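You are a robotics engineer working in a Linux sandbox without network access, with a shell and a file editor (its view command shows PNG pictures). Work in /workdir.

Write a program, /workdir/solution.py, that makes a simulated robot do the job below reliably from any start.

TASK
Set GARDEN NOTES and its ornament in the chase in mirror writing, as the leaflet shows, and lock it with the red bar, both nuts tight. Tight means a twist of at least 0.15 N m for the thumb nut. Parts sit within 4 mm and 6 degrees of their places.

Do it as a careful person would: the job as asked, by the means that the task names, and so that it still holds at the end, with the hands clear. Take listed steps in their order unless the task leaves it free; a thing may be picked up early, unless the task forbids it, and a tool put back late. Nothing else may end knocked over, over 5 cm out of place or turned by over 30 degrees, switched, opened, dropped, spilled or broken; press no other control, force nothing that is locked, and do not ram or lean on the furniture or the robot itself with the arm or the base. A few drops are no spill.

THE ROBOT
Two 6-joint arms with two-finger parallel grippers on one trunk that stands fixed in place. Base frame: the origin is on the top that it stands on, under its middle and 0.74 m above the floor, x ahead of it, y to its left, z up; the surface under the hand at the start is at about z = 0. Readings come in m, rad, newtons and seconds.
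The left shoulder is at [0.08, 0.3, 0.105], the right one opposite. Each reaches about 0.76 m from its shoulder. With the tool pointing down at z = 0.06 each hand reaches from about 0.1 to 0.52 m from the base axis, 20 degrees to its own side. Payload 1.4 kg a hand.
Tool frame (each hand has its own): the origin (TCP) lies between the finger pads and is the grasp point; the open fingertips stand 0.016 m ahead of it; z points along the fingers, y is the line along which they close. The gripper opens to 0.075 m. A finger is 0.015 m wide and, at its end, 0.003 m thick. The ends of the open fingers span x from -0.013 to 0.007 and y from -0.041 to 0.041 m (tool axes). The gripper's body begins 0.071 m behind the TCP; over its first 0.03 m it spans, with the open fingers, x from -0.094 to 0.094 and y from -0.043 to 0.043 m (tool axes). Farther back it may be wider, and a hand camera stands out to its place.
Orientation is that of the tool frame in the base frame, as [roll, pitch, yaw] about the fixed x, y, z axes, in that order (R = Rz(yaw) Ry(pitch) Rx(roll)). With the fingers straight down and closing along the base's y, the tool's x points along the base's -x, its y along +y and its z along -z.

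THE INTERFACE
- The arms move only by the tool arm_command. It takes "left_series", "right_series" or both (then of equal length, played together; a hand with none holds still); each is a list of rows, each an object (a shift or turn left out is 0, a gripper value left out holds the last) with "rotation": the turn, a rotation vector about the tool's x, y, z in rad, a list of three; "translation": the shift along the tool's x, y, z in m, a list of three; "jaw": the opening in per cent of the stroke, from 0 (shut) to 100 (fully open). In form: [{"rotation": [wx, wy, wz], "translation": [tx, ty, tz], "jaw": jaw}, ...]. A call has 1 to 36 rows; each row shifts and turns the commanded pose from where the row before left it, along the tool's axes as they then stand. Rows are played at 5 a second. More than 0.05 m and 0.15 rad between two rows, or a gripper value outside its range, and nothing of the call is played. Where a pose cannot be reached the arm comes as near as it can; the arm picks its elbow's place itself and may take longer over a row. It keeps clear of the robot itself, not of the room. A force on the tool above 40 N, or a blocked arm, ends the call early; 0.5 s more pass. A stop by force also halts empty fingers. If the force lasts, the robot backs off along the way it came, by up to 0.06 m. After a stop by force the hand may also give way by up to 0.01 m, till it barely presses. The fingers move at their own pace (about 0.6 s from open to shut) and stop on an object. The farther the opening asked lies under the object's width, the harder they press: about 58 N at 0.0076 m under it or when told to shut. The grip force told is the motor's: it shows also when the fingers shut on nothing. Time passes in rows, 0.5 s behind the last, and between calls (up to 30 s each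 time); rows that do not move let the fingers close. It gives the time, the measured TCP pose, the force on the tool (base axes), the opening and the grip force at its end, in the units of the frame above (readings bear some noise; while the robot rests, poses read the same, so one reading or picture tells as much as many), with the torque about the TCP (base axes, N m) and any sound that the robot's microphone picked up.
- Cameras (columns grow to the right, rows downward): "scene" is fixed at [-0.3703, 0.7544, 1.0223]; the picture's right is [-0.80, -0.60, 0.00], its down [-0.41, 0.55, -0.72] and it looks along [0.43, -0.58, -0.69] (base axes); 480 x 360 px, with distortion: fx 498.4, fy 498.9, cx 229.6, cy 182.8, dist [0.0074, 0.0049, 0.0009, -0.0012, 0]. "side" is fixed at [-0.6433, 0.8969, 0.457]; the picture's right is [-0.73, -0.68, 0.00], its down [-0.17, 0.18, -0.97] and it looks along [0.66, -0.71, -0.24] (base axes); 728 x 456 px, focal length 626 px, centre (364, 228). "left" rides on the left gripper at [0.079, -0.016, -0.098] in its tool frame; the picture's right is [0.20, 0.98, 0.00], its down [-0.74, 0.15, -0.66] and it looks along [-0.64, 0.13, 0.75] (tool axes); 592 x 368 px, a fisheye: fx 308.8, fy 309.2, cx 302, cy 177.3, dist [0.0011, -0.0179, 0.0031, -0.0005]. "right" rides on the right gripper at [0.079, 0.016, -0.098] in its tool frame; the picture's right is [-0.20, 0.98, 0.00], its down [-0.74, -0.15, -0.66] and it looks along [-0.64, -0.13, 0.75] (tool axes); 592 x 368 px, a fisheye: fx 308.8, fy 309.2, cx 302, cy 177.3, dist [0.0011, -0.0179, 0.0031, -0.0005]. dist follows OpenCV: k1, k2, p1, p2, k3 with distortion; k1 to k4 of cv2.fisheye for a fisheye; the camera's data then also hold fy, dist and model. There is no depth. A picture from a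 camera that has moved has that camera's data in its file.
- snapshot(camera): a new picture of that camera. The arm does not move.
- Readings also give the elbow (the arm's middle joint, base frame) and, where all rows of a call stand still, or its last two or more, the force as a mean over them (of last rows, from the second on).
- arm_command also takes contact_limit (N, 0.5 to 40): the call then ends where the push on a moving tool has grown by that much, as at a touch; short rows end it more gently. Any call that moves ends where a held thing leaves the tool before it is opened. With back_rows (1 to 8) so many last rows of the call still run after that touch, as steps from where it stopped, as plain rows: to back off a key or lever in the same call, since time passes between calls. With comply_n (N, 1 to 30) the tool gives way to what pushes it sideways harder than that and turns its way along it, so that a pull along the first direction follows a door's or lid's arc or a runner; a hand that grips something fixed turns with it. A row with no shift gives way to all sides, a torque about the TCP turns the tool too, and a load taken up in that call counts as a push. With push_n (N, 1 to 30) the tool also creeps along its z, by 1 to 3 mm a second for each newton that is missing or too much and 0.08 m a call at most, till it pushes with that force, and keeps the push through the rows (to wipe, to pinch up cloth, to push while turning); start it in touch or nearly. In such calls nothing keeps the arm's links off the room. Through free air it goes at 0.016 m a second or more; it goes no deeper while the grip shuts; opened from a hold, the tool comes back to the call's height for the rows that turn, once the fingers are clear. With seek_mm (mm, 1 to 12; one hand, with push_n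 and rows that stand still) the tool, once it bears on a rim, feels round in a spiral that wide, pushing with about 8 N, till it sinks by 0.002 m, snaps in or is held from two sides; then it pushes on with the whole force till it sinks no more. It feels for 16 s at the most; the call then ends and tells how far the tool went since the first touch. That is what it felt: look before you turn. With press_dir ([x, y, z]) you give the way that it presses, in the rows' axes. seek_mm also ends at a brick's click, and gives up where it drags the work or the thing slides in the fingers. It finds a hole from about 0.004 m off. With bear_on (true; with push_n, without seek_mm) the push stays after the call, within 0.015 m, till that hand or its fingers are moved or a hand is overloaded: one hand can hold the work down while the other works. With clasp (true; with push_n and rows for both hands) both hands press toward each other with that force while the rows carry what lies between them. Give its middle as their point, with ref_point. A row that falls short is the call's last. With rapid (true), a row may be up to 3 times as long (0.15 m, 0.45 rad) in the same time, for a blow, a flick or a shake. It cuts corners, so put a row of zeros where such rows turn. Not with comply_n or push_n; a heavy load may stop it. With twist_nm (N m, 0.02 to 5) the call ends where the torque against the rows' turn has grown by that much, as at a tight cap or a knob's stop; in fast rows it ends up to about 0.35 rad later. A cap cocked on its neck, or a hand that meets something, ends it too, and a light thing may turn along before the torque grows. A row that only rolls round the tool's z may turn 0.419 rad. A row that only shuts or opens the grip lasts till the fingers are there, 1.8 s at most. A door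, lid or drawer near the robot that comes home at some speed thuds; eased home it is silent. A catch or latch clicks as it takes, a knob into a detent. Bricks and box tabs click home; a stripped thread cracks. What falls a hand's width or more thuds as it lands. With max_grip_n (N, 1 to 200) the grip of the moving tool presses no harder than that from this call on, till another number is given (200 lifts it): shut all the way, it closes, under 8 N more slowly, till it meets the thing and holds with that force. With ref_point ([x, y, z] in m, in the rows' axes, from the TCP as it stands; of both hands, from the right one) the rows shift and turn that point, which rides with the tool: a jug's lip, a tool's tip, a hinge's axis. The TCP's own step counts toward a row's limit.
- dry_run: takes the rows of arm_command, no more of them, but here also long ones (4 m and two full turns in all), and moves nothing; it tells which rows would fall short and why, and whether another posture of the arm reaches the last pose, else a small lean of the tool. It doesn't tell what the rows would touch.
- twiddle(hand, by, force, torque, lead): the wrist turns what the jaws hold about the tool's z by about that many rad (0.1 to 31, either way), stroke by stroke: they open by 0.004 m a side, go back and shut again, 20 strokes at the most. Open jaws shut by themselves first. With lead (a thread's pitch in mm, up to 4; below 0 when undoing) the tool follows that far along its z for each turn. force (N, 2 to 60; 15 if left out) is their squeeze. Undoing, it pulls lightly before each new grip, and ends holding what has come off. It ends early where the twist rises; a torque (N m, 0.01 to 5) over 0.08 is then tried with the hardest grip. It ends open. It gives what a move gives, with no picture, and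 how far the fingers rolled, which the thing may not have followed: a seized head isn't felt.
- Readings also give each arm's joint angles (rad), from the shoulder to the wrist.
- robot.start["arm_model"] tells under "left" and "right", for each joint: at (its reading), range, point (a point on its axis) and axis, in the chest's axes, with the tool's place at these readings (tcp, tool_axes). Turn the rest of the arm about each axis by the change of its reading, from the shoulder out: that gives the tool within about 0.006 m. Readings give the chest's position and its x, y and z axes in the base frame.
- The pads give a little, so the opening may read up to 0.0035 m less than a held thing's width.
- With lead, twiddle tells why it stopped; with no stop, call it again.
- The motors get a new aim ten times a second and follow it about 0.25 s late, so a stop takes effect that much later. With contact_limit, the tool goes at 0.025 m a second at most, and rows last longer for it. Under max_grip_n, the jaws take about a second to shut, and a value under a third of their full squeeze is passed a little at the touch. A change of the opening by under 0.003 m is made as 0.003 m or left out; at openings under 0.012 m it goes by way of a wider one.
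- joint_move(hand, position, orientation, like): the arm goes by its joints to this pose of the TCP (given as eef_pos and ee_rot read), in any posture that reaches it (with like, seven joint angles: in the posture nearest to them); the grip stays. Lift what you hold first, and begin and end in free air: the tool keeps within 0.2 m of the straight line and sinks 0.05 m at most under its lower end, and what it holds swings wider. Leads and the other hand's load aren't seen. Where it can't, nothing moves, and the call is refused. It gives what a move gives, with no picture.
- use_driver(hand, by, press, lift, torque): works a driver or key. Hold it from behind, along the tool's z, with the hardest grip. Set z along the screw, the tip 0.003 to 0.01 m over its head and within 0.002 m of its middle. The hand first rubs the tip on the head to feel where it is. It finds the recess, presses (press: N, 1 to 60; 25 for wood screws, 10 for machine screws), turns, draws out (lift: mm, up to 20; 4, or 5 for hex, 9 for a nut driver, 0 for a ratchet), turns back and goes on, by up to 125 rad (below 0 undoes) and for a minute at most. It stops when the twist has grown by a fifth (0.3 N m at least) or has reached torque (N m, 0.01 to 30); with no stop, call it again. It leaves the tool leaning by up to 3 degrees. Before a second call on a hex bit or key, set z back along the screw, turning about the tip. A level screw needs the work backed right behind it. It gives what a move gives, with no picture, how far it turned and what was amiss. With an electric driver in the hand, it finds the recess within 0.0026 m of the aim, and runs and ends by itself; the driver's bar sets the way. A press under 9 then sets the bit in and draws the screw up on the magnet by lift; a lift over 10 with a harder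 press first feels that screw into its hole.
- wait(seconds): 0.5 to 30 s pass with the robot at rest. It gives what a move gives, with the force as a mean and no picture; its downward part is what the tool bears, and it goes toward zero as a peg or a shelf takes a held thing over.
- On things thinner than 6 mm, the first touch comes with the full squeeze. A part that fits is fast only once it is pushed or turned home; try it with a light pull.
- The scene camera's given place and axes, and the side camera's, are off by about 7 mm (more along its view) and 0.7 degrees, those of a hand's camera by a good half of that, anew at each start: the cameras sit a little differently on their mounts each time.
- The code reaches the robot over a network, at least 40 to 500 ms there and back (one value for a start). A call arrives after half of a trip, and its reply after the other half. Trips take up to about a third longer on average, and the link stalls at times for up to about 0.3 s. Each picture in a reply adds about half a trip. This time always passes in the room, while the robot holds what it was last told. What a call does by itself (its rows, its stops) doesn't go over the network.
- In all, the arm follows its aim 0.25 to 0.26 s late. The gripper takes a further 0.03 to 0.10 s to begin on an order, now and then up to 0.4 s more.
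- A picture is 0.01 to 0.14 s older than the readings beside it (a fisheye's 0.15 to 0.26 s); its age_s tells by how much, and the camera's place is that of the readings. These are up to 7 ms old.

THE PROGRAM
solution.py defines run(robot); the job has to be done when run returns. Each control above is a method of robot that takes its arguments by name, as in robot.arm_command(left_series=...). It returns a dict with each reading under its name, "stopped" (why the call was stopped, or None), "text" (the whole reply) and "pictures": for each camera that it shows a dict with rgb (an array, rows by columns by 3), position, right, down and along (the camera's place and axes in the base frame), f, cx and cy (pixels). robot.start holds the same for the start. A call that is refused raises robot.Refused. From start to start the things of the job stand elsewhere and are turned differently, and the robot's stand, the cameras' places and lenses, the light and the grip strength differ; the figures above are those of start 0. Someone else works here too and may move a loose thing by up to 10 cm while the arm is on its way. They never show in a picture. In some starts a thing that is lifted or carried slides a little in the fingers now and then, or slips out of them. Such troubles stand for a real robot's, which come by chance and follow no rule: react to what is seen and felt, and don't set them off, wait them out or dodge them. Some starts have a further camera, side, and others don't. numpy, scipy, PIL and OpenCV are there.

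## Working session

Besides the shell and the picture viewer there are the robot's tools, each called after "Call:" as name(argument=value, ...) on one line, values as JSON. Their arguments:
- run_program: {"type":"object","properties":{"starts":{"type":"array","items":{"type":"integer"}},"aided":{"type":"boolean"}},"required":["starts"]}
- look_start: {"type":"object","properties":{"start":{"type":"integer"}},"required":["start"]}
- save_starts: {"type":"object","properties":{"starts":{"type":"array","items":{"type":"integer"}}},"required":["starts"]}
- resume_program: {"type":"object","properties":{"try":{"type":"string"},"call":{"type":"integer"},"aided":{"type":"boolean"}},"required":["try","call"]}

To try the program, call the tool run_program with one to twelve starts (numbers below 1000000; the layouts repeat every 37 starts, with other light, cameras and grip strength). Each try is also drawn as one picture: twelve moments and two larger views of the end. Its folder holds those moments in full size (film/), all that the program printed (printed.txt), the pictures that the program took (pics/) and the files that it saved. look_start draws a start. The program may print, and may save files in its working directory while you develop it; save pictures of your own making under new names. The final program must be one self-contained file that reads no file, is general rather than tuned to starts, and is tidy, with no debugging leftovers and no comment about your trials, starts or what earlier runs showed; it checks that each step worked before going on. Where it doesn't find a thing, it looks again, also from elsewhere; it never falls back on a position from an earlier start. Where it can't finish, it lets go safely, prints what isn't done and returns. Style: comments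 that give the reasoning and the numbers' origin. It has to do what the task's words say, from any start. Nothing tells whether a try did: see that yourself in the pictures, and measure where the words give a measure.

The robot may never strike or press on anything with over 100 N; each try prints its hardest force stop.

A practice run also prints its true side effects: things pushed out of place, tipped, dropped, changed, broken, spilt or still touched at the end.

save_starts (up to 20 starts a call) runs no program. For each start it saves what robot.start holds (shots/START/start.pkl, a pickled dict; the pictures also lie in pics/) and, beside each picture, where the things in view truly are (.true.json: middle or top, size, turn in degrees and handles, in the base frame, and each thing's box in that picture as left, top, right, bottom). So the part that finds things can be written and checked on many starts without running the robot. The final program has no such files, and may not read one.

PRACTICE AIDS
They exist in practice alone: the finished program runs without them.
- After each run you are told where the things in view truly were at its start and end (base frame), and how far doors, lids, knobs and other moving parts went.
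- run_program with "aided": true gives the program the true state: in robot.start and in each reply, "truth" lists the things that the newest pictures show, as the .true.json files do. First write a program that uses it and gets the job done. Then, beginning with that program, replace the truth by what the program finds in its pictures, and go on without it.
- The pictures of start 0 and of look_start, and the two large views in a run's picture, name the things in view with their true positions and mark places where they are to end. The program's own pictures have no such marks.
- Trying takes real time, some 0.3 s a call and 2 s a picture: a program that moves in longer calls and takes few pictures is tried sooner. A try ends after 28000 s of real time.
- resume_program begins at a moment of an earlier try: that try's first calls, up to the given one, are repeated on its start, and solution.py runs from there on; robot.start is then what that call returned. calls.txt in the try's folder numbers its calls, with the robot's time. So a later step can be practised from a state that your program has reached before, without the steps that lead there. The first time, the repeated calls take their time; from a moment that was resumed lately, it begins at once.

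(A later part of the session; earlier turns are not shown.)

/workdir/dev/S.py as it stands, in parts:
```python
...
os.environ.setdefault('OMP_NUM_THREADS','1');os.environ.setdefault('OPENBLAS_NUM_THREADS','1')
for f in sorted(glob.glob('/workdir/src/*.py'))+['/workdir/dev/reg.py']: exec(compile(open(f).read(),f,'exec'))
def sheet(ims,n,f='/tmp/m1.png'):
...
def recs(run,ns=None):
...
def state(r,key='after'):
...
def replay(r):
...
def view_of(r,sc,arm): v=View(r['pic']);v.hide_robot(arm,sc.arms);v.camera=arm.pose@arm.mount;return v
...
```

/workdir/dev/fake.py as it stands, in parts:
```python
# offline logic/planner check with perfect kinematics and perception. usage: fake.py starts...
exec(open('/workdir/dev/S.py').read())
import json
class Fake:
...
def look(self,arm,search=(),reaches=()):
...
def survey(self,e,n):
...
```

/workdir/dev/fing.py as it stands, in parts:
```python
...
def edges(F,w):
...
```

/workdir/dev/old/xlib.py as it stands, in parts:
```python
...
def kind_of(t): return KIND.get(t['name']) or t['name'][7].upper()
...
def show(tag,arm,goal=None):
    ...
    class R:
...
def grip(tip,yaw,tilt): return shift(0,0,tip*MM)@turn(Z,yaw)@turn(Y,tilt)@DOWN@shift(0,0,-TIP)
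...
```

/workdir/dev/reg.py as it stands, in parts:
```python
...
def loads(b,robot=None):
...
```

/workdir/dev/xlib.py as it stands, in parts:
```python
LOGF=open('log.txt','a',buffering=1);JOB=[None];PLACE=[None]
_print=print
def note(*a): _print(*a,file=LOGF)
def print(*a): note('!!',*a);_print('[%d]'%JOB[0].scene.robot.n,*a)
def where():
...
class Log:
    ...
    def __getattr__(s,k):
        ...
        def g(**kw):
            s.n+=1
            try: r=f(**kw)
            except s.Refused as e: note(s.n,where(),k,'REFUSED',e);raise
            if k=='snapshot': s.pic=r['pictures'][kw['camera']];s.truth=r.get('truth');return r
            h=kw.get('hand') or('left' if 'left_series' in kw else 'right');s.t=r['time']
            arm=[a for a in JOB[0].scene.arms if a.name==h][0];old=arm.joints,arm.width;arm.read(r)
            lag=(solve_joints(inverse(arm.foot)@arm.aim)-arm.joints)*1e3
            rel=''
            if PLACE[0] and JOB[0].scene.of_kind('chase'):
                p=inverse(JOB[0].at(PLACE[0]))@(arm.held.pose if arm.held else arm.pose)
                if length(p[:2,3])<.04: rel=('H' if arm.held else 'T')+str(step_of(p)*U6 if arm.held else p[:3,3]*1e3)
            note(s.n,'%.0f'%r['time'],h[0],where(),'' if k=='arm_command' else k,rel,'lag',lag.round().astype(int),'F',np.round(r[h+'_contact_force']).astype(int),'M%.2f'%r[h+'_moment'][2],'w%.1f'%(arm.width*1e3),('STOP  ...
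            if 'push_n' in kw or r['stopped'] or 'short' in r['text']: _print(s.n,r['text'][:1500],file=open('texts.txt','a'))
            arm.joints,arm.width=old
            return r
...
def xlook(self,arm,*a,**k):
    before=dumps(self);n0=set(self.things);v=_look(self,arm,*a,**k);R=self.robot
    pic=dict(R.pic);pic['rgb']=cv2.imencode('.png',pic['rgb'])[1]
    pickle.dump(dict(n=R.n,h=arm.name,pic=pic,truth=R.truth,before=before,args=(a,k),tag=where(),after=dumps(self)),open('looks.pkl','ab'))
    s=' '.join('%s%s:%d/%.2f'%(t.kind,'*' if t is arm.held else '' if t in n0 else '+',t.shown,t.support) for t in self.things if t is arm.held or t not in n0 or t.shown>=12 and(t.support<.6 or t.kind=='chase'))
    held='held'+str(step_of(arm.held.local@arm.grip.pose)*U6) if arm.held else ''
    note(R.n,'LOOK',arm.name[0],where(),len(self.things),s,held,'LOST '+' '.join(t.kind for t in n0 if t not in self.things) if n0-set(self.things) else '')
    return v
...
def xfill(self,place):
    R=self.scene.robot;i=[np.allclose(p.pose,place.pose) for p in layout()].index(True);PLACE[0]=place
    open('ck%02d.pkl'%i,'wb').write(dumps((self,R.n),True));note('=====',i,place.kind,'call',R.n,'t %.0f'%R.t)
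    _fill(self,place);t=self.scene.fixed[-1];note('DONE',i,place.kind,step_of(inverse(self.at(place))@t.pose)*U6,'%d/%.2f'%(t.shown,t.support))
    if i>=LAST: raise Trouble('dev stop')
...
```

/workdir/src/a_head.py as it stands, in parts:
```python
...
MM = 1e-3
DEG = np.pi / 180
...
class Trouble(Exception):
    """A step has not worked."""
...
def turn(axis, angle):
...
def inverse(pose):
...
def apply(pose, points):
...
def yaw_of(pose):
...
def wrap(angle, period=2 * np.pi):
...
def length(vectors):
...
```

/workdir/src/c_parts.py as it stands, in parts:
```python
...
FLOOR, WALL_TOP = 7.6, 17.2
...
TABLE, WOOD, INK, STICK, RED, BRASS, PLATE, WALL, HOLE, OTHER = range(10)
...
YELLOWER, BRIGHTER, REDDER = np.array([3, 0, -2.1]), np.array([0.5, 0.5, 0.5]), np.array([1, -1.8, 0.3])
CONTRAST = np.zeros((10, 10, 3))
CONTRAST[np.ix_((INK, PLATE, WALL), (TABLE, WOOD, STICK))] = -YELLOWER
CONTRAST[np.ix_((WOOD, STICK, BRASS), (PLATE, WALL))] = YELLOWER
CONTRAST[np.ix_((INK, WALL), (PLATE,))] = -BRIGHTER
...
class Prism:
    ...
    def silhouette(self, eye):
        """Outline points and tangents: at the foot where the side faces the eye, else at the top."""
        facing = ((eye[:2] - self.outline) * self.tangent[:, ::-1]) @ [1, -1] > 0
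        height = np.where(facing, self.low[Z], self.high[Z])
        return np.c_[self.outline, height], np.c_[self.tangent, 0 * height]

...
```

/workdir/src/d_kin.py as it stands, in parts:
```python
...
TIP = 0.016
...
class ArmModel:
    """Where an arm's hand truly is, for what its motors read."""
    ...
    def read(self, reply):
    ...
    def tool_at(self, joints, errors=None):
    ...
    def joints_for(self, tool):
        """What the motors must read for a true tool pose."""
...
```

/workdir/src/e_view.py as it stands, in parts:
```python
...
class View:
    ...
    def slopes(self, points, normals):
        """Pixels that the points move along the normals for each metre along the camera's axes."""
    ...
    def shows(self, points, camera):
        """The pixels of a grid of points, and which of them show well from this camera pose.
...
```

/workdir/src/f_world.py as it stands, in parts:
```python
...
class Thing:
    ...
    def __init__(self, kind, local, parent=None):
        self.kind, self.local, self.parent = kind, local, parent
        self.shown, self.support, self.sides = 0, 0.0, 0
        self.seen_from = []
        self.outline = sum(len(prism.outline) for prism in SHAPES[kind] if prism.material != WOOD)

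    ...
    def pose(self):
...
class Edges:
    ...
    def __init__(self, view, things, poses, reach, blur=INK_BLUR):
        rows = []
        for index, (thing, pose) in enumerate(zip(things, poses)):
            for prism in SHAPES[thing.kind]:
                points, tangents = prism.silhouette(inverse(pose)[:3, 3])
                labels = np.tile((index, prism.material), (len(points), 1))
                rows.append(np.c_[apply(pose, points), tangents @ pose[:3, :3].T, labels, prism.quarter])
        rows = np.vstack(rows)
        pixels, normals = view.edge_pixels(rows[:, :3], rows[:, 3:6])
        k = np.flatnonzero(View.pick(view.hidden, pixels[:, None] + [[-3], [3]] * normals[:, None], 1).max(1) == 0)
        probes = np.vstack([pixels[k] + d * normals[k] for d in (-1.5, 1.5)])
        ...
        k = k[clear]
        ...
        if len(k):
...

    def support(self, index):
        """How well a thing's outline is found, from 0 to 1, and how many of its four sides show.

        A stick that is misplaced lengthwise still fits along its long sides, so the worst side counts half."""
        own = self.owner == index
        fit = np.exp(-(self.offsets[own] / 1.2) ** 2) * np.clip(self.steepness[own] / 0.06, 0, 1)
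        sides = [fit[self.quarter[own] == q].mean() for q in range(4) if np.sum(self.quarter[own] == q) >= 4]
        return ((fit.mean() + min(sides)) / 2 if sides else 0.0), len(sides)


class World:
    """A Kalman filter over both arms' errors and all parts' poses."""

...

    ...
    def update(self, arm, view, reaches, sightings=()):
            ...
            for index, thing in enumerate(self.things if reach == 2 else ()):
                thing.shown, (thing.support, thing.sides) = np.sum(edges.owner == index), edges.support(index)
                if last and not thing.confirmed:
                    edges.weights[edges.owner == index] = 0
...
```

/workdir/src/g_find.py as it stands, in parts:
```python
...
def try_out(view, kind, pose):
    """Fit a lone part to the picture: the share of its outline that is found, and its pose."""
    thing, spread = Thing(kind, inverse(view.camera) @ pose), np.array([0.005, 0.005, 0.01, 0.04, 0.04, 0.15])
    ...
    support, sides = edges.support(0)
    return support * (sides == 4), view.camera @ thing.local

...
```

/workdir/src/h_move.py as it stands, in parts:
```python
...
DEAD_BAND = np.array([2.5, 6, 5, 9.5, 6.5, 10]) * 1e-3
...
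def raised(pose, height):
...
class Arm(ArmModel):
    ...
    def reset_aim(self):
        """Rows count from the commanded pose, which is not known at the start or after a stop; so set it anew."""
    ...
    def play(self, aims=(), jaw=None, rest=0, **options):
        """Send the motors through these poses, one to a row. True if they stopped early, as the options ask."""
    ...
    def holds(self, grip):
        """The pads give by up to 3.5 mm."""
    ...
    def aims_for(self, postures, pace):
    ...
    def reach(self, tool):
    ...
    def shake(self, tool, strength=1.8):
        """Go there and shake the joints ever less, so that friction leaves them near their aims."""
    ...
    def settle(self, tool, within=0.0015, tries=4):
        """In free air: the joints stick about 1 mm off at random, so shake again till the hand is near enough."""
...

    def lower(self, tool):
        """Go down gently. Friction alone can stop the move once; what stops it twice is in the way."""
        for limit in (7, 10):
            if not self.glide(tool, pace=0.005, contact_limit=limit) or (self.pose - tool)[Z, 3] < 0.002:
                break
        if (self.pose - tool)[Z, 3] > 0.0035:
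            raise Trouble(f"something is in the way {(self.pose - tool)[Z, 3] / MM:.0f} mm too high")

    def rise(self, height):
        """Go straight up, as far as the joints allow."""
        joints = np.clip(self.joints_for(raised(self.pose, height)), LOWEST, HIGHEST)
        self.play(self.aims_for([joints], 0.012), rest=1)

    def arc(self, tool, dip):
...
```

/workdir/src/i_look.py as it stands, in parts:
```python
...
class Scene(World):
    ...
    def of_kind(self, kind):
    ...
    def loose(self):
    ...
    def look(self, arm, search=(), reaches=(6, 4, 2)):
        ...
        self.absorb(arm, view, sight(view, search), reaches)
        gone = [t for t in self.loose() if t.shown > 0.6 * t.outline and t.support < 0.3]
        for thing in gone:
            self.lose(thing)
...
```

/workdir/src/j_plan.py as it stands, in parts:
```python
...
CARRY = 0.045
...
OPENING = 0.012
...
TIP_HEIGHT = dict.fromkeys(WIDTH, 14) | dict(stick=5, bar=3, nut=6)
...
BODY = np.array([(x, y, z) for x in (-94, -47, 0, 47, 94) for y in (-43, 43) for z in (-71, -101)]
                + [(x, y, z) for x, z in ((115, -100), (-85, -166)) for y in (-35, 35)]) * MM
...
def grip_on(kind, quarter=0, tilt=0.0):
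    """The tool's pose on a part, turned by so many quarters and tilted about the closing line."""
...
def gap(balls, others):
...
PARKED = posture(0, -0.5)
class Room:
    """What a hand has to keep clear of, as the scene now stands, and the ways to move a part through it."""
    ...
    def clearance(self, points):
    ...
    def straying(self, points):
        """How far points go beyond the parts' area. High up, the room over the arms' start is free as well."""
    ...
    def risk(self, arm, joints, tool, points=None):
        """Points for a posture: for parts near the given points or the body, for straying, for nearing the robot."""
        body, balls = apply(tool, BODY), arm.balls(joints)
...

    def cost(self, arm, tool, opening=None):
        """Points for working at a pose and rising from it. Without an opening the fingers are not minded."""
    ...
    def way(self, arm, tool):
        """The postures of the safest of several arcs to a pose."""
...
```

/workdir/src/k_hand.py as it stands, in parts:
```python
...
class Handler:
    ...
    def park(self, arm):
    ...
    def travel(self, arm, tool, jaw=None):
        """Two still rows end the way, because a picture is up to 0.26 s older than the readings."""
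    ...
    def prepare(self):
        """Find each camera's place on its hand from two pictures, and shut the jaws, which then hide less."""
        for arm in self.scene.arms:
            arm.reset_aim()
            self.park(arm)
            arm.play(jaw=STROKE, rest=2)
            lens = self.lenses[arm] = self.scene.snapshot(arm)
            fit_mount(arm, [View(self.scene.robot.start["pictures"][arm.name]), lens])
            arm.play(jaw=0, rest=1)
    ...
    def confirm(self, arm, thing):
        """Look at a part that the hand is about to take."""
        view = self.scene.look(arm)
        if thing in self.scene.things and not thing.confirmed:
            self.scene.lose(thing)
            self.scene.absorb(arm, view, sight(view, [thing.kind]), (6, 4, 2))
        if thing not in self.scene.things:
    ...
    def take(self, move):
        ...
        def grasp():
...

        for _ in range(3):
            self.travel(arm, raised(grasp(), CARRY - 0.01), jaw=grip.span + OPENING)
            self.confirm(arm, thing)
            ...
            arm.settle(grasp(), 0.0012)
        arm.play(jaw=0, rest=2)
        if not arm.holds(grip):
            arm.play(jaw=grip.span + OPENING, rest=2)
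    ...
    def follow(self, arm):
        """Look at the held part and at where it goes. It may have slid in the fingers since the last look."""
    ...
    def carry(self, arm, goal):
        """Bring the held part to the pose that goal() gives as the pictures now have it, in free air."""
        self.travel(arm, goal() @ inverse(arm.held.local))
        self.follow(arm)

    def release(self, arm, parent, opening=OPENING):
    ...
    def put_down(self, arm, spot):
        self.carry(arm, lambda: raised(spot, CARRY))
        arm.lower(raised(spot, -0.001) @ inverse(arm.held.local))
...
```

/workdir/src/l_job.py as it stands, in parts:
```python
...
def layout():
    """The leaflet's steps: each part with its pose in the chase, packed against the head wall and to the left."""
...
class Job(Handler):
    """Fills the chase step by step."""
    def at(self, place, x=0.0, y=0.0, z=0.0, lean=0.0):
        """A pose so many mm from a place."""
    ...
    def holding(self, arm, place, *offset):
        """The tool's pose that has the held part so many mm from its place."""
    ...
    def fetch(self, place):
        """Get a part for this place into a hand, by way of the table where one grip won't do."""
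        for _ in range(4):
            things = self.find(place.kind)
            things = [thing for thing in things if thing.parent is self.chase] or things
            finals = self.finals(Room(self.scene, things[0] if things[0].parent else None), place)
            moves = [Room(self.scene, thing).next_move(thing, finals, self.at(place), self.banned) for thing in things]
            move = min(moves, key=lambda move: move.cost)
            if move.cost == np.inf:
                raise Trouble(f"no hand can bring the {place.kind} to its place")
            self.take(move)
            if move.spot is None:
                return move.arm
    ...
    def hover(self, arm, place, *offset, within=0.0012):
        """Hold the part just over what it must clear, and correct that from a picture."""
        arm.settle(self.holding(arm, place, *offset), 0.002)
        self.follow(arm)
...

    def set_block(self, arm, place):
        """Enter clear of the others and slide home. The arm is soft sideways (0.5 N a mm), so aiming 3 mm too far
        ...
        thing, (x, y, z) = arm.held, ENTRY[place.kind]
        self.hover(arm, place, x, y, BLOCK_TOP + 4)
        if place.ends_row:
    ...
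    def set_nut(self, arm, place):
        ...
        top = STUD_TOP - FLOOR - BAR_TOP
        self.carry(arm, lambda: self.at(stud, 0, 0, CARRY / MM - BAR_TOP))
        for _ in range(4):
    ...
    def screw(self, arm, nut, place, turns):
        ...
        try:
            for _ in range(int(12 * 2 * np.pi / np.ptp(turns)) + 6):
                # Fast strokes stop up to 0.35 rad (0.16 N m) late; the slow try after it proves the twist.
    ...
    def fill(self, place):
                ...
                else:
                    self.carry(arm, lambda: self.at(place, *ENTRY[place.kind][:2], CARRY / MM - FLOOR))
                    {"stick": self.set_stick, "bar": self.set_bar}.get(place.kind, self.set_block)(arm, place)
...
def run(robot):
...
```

View /tmp/m1.png

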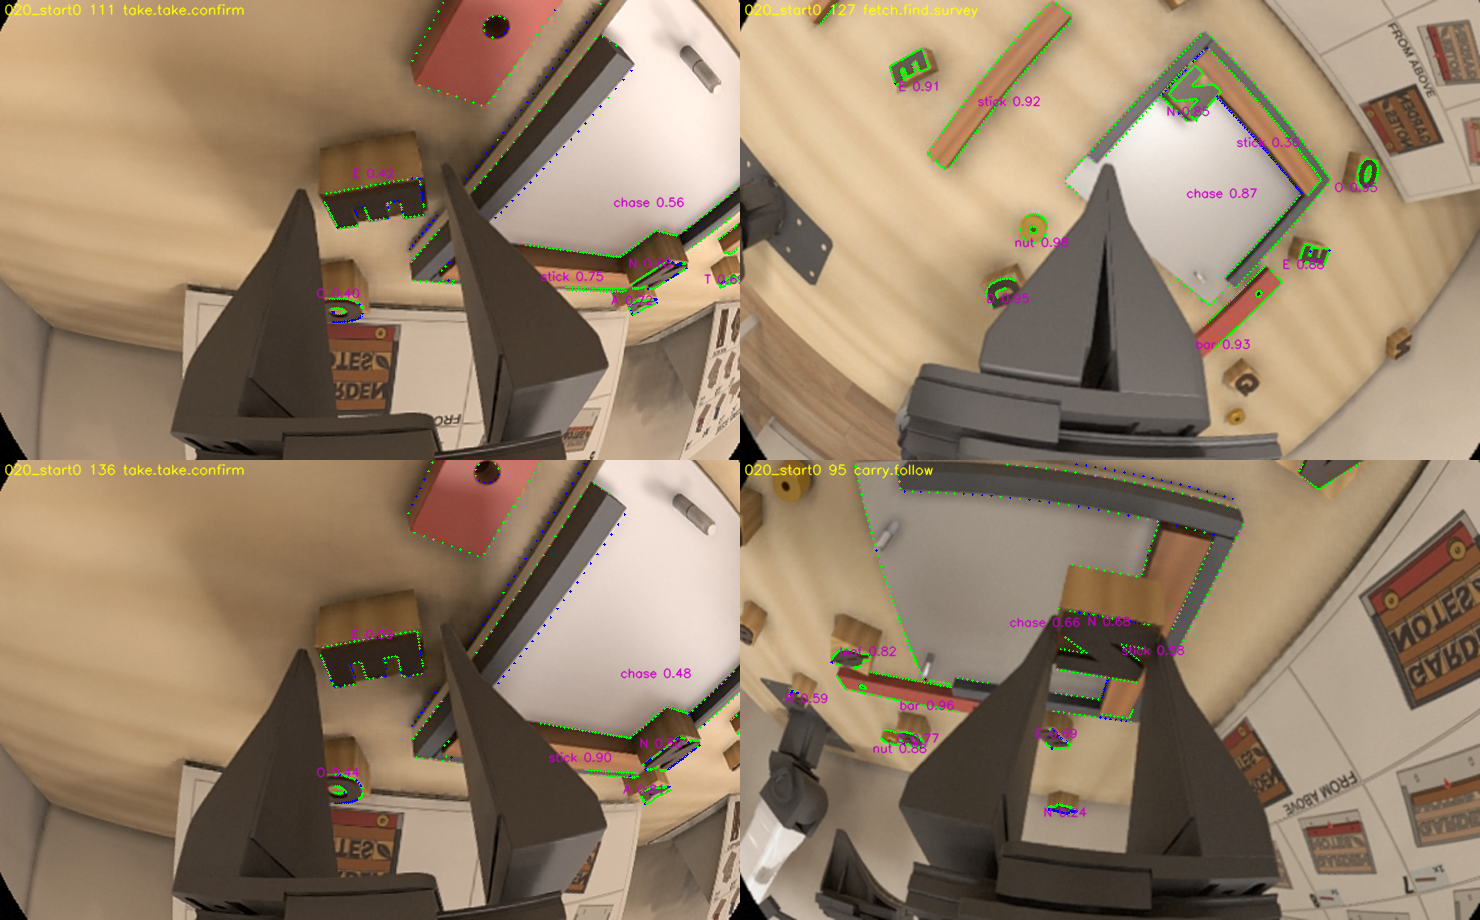

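```bash
cd /workdir; cat > dev/ed.py <<'EOF'
def ed(p,*pairs):
    p='/workdir/src/'+p+'.py' if '/' not in p else p;s=open(p).read()
    for a,b in zip(pairs[::2],pairs[1::2]):
        if isinstance(a,tuple):
            i=s.index(a[0]);j=s.index(a[1],i+1);s=s[:i]+b+s[j:]
        else:
            assert s.count(a)==1,(s.count(a),a);s=s.replace(a,b)
    open(p,'w').write(s)
EOF
cat > /tmp/e.py <<'EOF'
import sys;sys.path.insert(0,'/workdir/dev');from ed import ed
ed('c_parts','''CONTRAST[np.ix_((INK, PLATE, WALL), (TABLE, WOOD, STICK))] = -YELLOWER
''','''CONTRAST[(INK, PLATE, WALL), TABLE] = CONTRAST[INK, (WOOD, STICK)] = -YELLOWER
''',
('        """Outline points and tangents: at the foot','    def hit'),'''        """Outline points, tangents and quarters: at the foot where the side faces the eye, else at the top.

        The plate's side mirrors the table, so its foot does not show."""
        facing = ((eye[:2] - self.outline) * self.tangent[:, ::-1]) @ [1, -1] > 0
        height = np.where(facing, self.low[Z], self.high[Z])
        k = ~facing if self.material == PLATE else slice(None)
        return np.c_[self.outline, height][k], np.c_[self.tangent, 0 * height][k], self.quarter[k]

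''')
ed('f_world','points, tangents = prism.silhouette','points, tangents, quarters = prism.silhouette','labels, prism.quarter]','labels, quarters]',
('    def support(self, index):','class World'),'''    def support(self, index):
        """How well a thing's outline is found, from 0 to 1: in all, and on each of its sides that shows.

        An edge may be 1.2 pixels off, or 0.6 mm where that is more."""
        own = self.owner == index
        allowed = np.maximum(1.2, 0.0006 * length(self.slopes[own]))
        fit = np.exp(-(self.offsets[own] / allowed) ** 2) * np.clip(self.steepness[own] / 0.06, 0, 1)
        sides = {q: fit[self.quarter[own] == q].mean() for q in range(4) if np.sum(self.quarter[own] == q) >= 4}
        return (fit.mean() if sides else 0.0), sides


''',
'''                thing.shown, (thing.support, thing.sides) = np.sum(edges.owner == index), edges.support(index)
''','''                thing.shown, (thing.support, sides) = np.sum(edges.owner == index), edges.support(index)
                ends = [sides[q] for q in (0, 2) if q in sides]
                if ends and thing.kind in ("stick", "bar"):
                    # Misplaced lengthwise, it would still fit along its long sides.
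                    thing.support = min(thing.support, 0.2 + 2 * max(ends))
''','self.shown, self.support, self.sides = 0, 0.0, 0','self.shown, self.support = 0, 0.0')
ed('g_find','''    return support * (sides == 4), view.camera @ thing.local''','''    return (support + min(sides.values())) / 2 if len(sides) == 4 else 0.0, view.camera @ thing.local''',
'the share of its outline that is found, and its pose."""','the share of its outline that is found (the worst side counts\n    half), and its pose."""')
ed('i_look','''        gone = [t for t in self.loose() if t.shown > 0.6 * t.outline and t.support < 0.3]
''','''        gone = [t for t in self.loose() if t.shown > 0.6 * t.outline and t.support < 0.33
                and view.shows(t.pose[None, None, :3, 3], view.camera)[1].all()]
''')
ed('h_move',('    def lower(self','    def rise'),'''    def lower(self, tool):
        """Go down gently, each joint aimed ahead by what friction holds it back.

        Friction alone can stop the move once; what stops it twice is in the way."""
        for limit in (7, 10):
            joints = self.reach(tool)
            ahead = np.clip((joints - self.joints) / 2, -DEAD_BAND, DEAD_BAND)
            stopped = self.play(self.aims_for([self.joints + ahead, joints + ahead], 0.005), contact_limit=limit)
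            if not stopped or (self.pose - tool)[Z, 3] < 0.0025:
                return
        raise Trouble(f"something is in the way, {(self.pose - tool)[Z, 3] / MM:.0f} mm too high")

''')
ed('j_plan',('        """Points for a posture: for parts near','    def cost'),'''        """Points for a posture: for the body or the given points nearing parts or straying, and for nearing the robot."""
        points, balls = apply(tool, np.vstack([BODY, (0, 0, TIP) if points is None else points])), arm.balls(joints)
        clear = self.clearance(points)
        apart = min(gap(balls[6:], self.parked[arm]), gap(balls[18:], balls[:9]) + 0.02)
        return (max(0, 0.005 - clear) / 0.002) ** 2 + (max(0, self.straying(points) - 0.02) / 0.025) ** 2 \\
            + (max(0, 0.02 - apart) / 0.015) ** 2

''')
ed('k_hand','''            arm.reset_aim()
            self.park(arm)
''','''            arm.reset_aim()
            # The fingers may start just over something, or on either side of it.
            arm.rise(0.2 - arm.pose[Z, 3])
            self.park(arm)
''',
('        for _ in range(3):\n            self.travel(arm, raised(grasp()','        arm.play(jaw=0, rest=2)\n        if not arm.holds(grip)'),'''        # The last look is from 35 mm over the table, where the fingertips still clear every part.
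        over = 0.035 - TIP_HEIGHT[thing.kind] * MM + (thing.parent is not None) * FLOOR * MM
        self.travel(arm, raised(grasp(), CARRY - 0.005), jaw=grip.span + OPENING)
        for _ in range(4):
            arm.shake(raised(grasp(), over))
            self.confirm(arm, thing)
            if length((arm.pose - raised(grasp(), over))[:3, 3]) < 0.004:
                break
        self.banned.append((arm, grip.quarter, grip.tilt))
        if length((arm.pose - grasp())[:2, 3]) > 0.002:
            arm.settle(raised(grasp(), over), 0.002)
        arm.lower(grasp())
        arm.settle(grasp(), 0.0013)
''',
'''        self.travel(arm, goal() @ inverse(arm.held.local))
        self.follow(arm)
''','''        self.travel(arm, goal @ inverse(arm.held.local))
        if arm.held.kind in ("stick", "bar"):
            self.follow(arm)
''','''        """Bring the held part to the pose that goal() gives as the pictures now have it, in free air."""''',
'''        """A long part that has tipped in the fingers must be seen before it comes lower."""''',
'self.carry(arm, lambda: raised(spot, CARRY))','self.carry(arm, raised(spot, CARRY))')
ed('l_job','self.carry(arm, lambda: self.at(stud,','self.carry(arm, self.at(stud,','self.carry(arm, lambda: self.at(place,','self.carry(arm, self.at(place,',
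('        arm.settle(self.holding(arm, place, *offset), 0.002)','    def set_block'),'''        for _ in range(4):
            tool = self.holding(arm, place, *offset)
            arm.settle(tool, 0.002)
            self.follow(arm)
            if length((tool - self.holding(arm, place, *offset))[:3, 3]) < 2 * within:
                break
        if length((arm.pose - self.holding(arm, place, *offset))[:2, 3]) > within:
            arm.settle(self.holding(arm, place, *offset), within, 6)

''','BLOCK_TOP + 4)','BLOCK_TOP + 5)',
'''            for _ in range(int(12 * 2 * np.pi / np.ptp(turns)) + 6):''','''            for count in range(int(12 * 2 * np.pi / np.ptp(turns)) + 6):''',
'''                scene.look(arm)
                if not nut.confirmed:
                    raise Trouble("the nut is not seen on its stud")
''','''                if count < 2 or count % 3 == 1:
                    scene.look(arm)
                    if not nut.confirmed:
                        raise Trouble("the nut is not seen on its stud")
''')
ed('/workdir/dev/xlib.py','''            s.n+=1
''','''            s.n+=1;t0=time.time()
''',"            if k=='snapshot': s.pic","            RT[k=='snapshot']+=time.time()-t0;RT[2]+=k=='snapshot'\n            if k=='snapshot': s.pic",
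"'call',R.n,'t %.0f'%R.t)","'call',R.n,'t %.0f'%R.t,'real %.0f moves %.0f pics %.0f n %d cpu %.0f'%(time.time()-T0,*RT,time.process_time()))","_print=print\n","_print=print;RT=[0,0,0];T0=time.time()\n")
EOF
python3 /tmp/e.py; cat > /tmp/a.py <<'EOF'
exec(open('/workdir/dev/S.py').read())
print(ArmModel('left').tool_at(PARKED)[:3,3]*1e3)
for run_,ns in (('020_start0',[95,104,111,127,136,23]),('020_start30',[75])):
  for r in recs(run_,ns):
    sc,arm=replay(r);print(r['n'],' '.join('%s:%d/%.2f'%(t.kind,t.shown,t.support) for t in sc.things if t.shown>=12))
print('S flips')
for run_ in ('020_start0','020_start5','020_start30'):
  for r in recs(run_):
    sc,arm=state(r);v=view_of(r,sc,arm)
    for t in sc.of_kind('S'):
        T=[x for x in r['truth'] if kind_of(x)=='S']
        if t.shown>40 and T:
            f=np.pi*(abs(wrap(yaw_of(t.pose)-T[0]['yaw']*DEG))>1.5)
            print('%.0fmm %.2f/%.2f'%(length((t.pose-v.camera)[:3,3])*1e3,*[try_out(v,'S',t.pose@turn(Z,f+a))[0] for a in(0,np.pi)]),end='; ')
  print()
EOF
python3 /tmp/a.py; python3 dev/fake.py 0 30 | cut -c1-60
```

```text
[160.3 300.  141.3]
23 chase:135/0.39 E:90/0.94 stick:93/0.94 D:105/0.96 A:87/0.95 nut:40/0.97
95 leaf:64/0.92 nut:22/0.90 chase:160/0.83 G:65/0.85 E:41/0.76 bar:87/0.95 R:18/0.57 A:24/0.94 N:77/0.47 stick:53/0.74 N:76/0.79
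104 leaf:64/0.93 nut:14/0.92 chase:162/0.85 E:63/0.86 bar:74/0.97 R:16/0.87 A:53/0.87 stick:81/0.55 N:111/0.84
111 O:61/0.60 chase:101/0.76 E:86/0.72 bar:41/0.90 T:58/0.75 stick:18/0.91 A:75/0.75 stick:56/0.82 N:96/0.71
127 O:112/0.95 chase:192/0.94 bar:83/0.95 stick:120/0.95 D:53/0.96 nut:40/0.98 stick:108/0.61 N:133/0.88 E:69/0.91 E:89/0.93
136 O:56/0.66 chase:93/0.77 bar:37/0.85 A:75/0.83 stick:50/0.92 N:95/0.60 E:88/0.75
75 D:19/0.90 E:72/0.94 stick:84/0.77 chase:22/0.91 stick:81/0.77
S flips
365mm 0.81/0.75; 402mm 0.81/0.75; 351mm 0.88/0.84; 386mm 0.82/0.77; 345mm 0.86/0.81; 446mm 0.65/0.65; 369mm 0.89/0.86; 411mm 0.82/0.85; 459mm 0.68/0.74; 
366mm 0.85/0.82; 339mm 0.93/0.85; 387mm 0.89/0.84; 383mm 0.83/0.80; 491mm 0.69/0.68; 370mm 0.88/0.81; 467mm 0.76/0.69; 528mm 0.65/0.66; 558mm 0.65/0.64; 276mm 0.92/0.84; 259mm 0.87/0.76; 444mm 0.78/0.76; 
393mm 0.88/0.84; 342mm 0.90/0.88; 328mm 0.92/0.84; 324mm 0.92/0.84; 326mm 0.92/0.85; 340mm 0.92/0.84; 330mm 0.81/0.79; 313mm 0.88/0.81; 
The forme is set and locked.
0 t1430 looks88 cpu11 lim-0.00 survey10 stick:r2/-16=2 N:l0/
The forme is set and locked.
30 t1418 looks95 cpu9 lim0.00 survey16 stick:l0/-24=3 N:r0/0
```

```bash
cd /workdir; cat > /tmp/a.py <<'EOF'
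import sys;sys.argv=['x']
exec(open('/workdir/dev/fake.py').read())
m=ArmModel('left')
for q in([0,-.5,2.13,1.5,0,0],[0,-.6,2.05,1.5,0,0],[0,-.7,2.1,1.5,0,0],[0,-.8,2.2,1.5,0,0]): print(q,m.tool_at(np.array(q))[:3,3]*1e3)
for k in(12,18):
    OUT=[];R=Fake(k);job=Job(R);job.prepare();sc=job.scene;job.survey(job.complete,25);room=Room(sc)
    for p in layout()[-2:]:
        for arm in sc.arms:
            P=job.at(p);rad=length((P-arm.foot)[:2,3])
            if rad>.55: continue
            print(k,arm.name,P[:2,3]*1e3,'r %.3f'%rad)
            for tilt in (0,):
                g=grip_on('nut',0,tilt*DEG);rows=[]
                for a in np.arange(0,360,20)*DEG:
                    T=P@turn(Z,a)@g.pose;q=arm.joints_for(T);q2=arm.joints_for(raised(T,.03))
                    rows.append((q[5]/DEG,q[2],q[3],q2[2],q2[3],room.straying(apply(T,BODY))*100))
                rows=np.array(sorted(rows));rows=rows[np.abs(rows[:,0])<125]
                with np.printoptions(precision=2,linewidth=200): print(rows.T[[0]].round(),'\n',rows.T[[1,3,5]])
EOF
python3 /tmp/a.py; python3 - <<'EOF'
import cv2,numpy as np
ims=[cv2.imread(f'/workdir/shots/{k}/pics/000_scene.png') for k in (12,18,16,22)]
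cv2.imwrite('/tmp/m1.png',cv2.resize(np.vstack([np.hstack(ims[:2]),np.hstack(ims[2:])]),None,fx=1.3,fy=1.3,interpolation=cv2.INTER_CUBIC))
EOF
```

```text
[0, -0.5, 2.13, 1.5, 0, 0] [160.3 300.  141.3]
[0, -0.6, 2.05, 1.5, 0, 0] [169.5 300.  167.7]
[0, -0.7, 2.1, 1.5, 0, 0] [155.9 300.  163.8]
[0, -0.8, 2.2, 1.5, 0, 0] [136.6 300.  145.9]
12 right [442.9 -72.6] r 0.445
[[-116.  -96.  -76.  -57.  -38.  -19.   -1.   17.   35.   54.   73.   93.  114.]] 
 [[1.34 1.23 1.11 0.98 0.86 0.77 0.73 0.76 0.85 0.97 1.1  1.22 1.33]
 [1.24 1.13 0.99 0.85 0.7  0.56 0.5  0.55 0.68 0.83 0.98 1.11 1.23]
 [8.93 6.   3.23 2.59 5.28 7.47 8.53 7.53 8.19 8.22 6.   3.23 2.59]]
12 left [442.9 -72.6] r 0.534
[[-112.  -91.  -72.  -52.  -34.  -15.    3.   22.   41.   60.   79.   99.  120.]] 
 [[0.24 0.24 0.24 0.24 0.24 0.24 0.24 0.24 0.24 0.24 0.24 0.24 0.24]
 [0.24 0.24 0.24 0.24 0.24 0.24 0.24 0.24 0.24 0.24 0.24 0.24 0.24]
 [5.28 7.47 8.53 7.53 8.19 8.22 6.   3.23 2.59 5.28 8.12 9.91 9.72]]
12 right [439.   37.4] r 0.507
[[-106.  -85.  -66.  -47.  -28.  -10.    9.   27.   46.   65.   85.  105.]] 
 [[0.66 0.24 0.24 0.24 0.24 0.24 0.24 0.24 0.24 0.24 0.24 0.65]
 [0.27 0.24 0.24 0.24 0.24 0.24 0.24 0.24 0.24 0.24 0.24 0.24]
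 [9.69 8.19 5.47 2.53 2.46 4.78 7.52 8.   6.62 8.12 7.37 5.41]]
12 left [439.   37.4] r 0.461
[[-122. -101.  -81.  -62.  -43.  -24.   -6.   12.   31.   49.   68.   88.  108.]] 
 [[1.25 1.14 1.01 0.85 0.68 0.51 0.36 0.4  0.57 0.74 0.9  1.05 1.18]
 [1.15 1.03 0.87 0.68 0.39 0.24 0.24 0.24 0.24 0.51 0.75 0.93 1.07]
 [2.53 2.46 4.78 7.52 8.   6.62 8.12 7.37 5.41 2.53 2.46 4.82 7.67]]
18 right [ 429.1 -114.1] r 0.413
[[-105.  -85.  -66.  -47.  -28.  -10.    8.   26.   44.   63.   83.  103.  124.]] 
 [[1.5  1.4  1.3  1.21 1.14 1.09 1.09 1.13 1.2  1.29 1.39 1.49 1.57]
 [1.41 1.31 1.2  1.1  1.02 0.97 0.97 1.01 1.09 1.19 1.29 1.39 1.48]
 [9.68 7.41 4.47 2.19 5.28 7.17 8.29 8.12 7.8  8.27 7.12 4.47 2.19]]
18 right [451.9  -6.5] r 0.490
[[-117.  -96.  -76.  -57.  -38.  -19.   -1.   17.   36.   55.   74.   94.  114.]] 
 [[0.98 0.82 0.57 0.24 0.24 0.24 0.24 0.24 0.24 0.24 0.53 0.79 0.97]
 [0.84 0.63 0.24 0.24 0.24 0.24 0.24 0.24 0.24 0.24 0.24 0.6  0.82]
 [9.69 9.64 7.92 5.23 5.43 6.21 7.25 8.03 7.89 7.77 8.2  7.38 5.02]]
18 left [451.9  -6.5] r 0.498
[[-111.  -91.  -71.  -52.  -33.  -15.    4.   22.   41.   60.   79.   99.  120.]] 
 [[0.86 0.64 0.24 0.24 0.24 0.24 0.24 0.24 0.24 0.24 0.4  0.74 0.92]
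 [0.69 0.24 0.24 0.24 0.24 0.24 0.24 0.24 0.24 0.24 0.24 0.51 0.77]
 [5.43 6.21 7.25 8.03 7.89 7.77 8.2  7.38 5.02 5.74 7.54 8.54 9.5 ]]
```

View /tmp/m1.png

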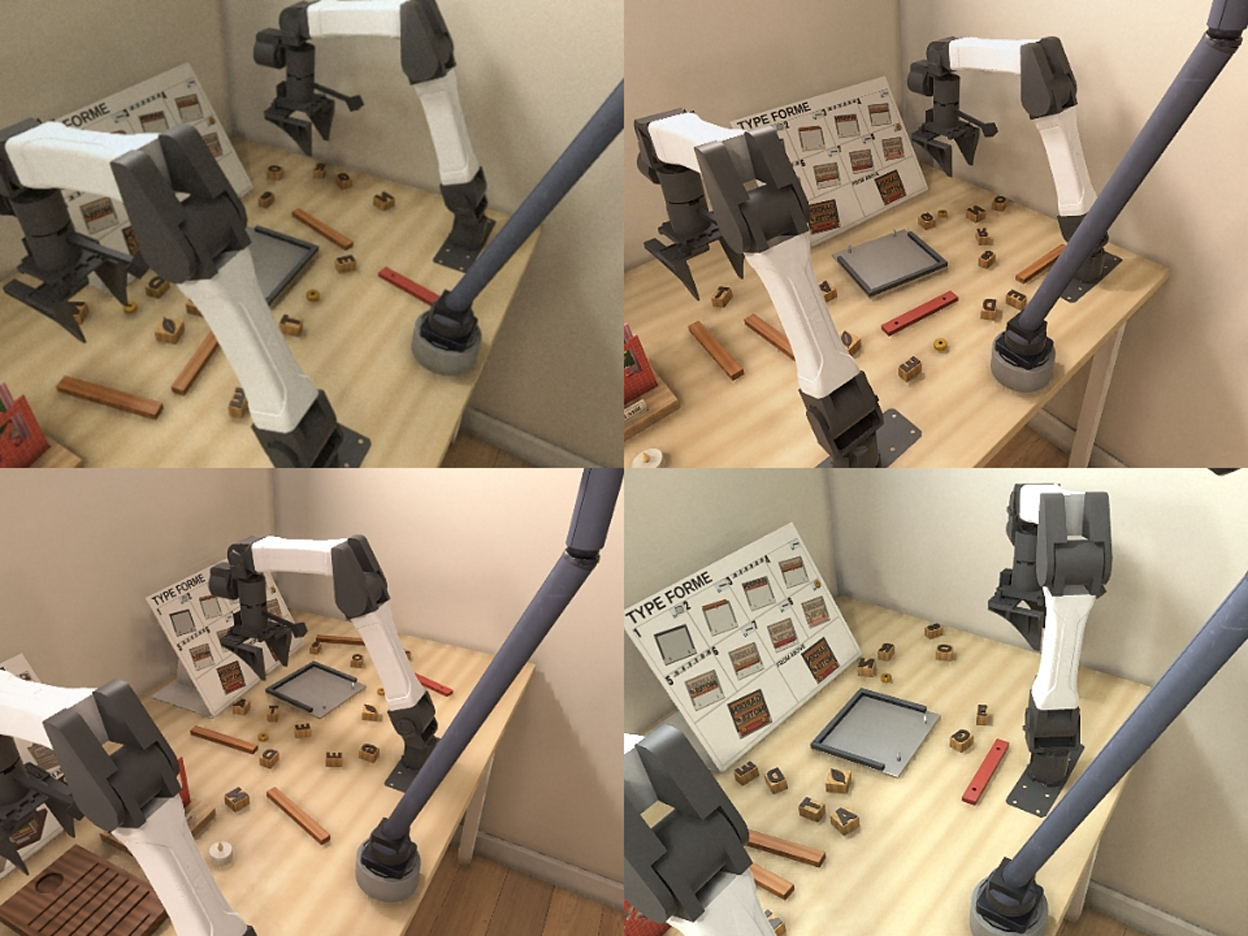

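```bash
cd /workdir; cat > dev/maps.py <<'EOF'
# maps.py run[:ck] ...
exec(open('/workdir/dev/S.py').read())
ims=[]
for a in sys.argv[1:]:
    run_,_,i=a.partition(':');job,_=loads(open(f'/workdir/runs/{run_}/ck{int(i or 0):02d}.pkl','rb').read());sc=job.scene;room=Room(sc)
    im=np.zeros(sc.bare.shape+(3,),np.uint8);im[:]=60;im[sc.bare>0]=(200,170,120);im[sc.bare<0]=(200,40,40);im[sc.used>0]=(40,40,200)
    im=cv2.resize(im,None,fx=4,fy=4,interpolation=cv2.INTER_NEAREST)
    for m,c in((room.area,(0,255,0)),(np.uint8(room.outside==0),(255,255,255))):
        cs,_=cv2.findContours(cv2.resize(m,None,fx=4,fy=4,interpolation=cv2.INTER_NEAREST),cv2.RETR_LIST,cv2.CHAIN_APPROX_SIMPLE);cv2.polylines(im,cs,True,c,1)
    ims.append(np.ascontiguousarray(im[::-1]))
sheet(ims,min(4,len(ims)))
EOF
python3 dev/maps.py 020_start0 020_start5 020_start30
```

```text
(no output)
```

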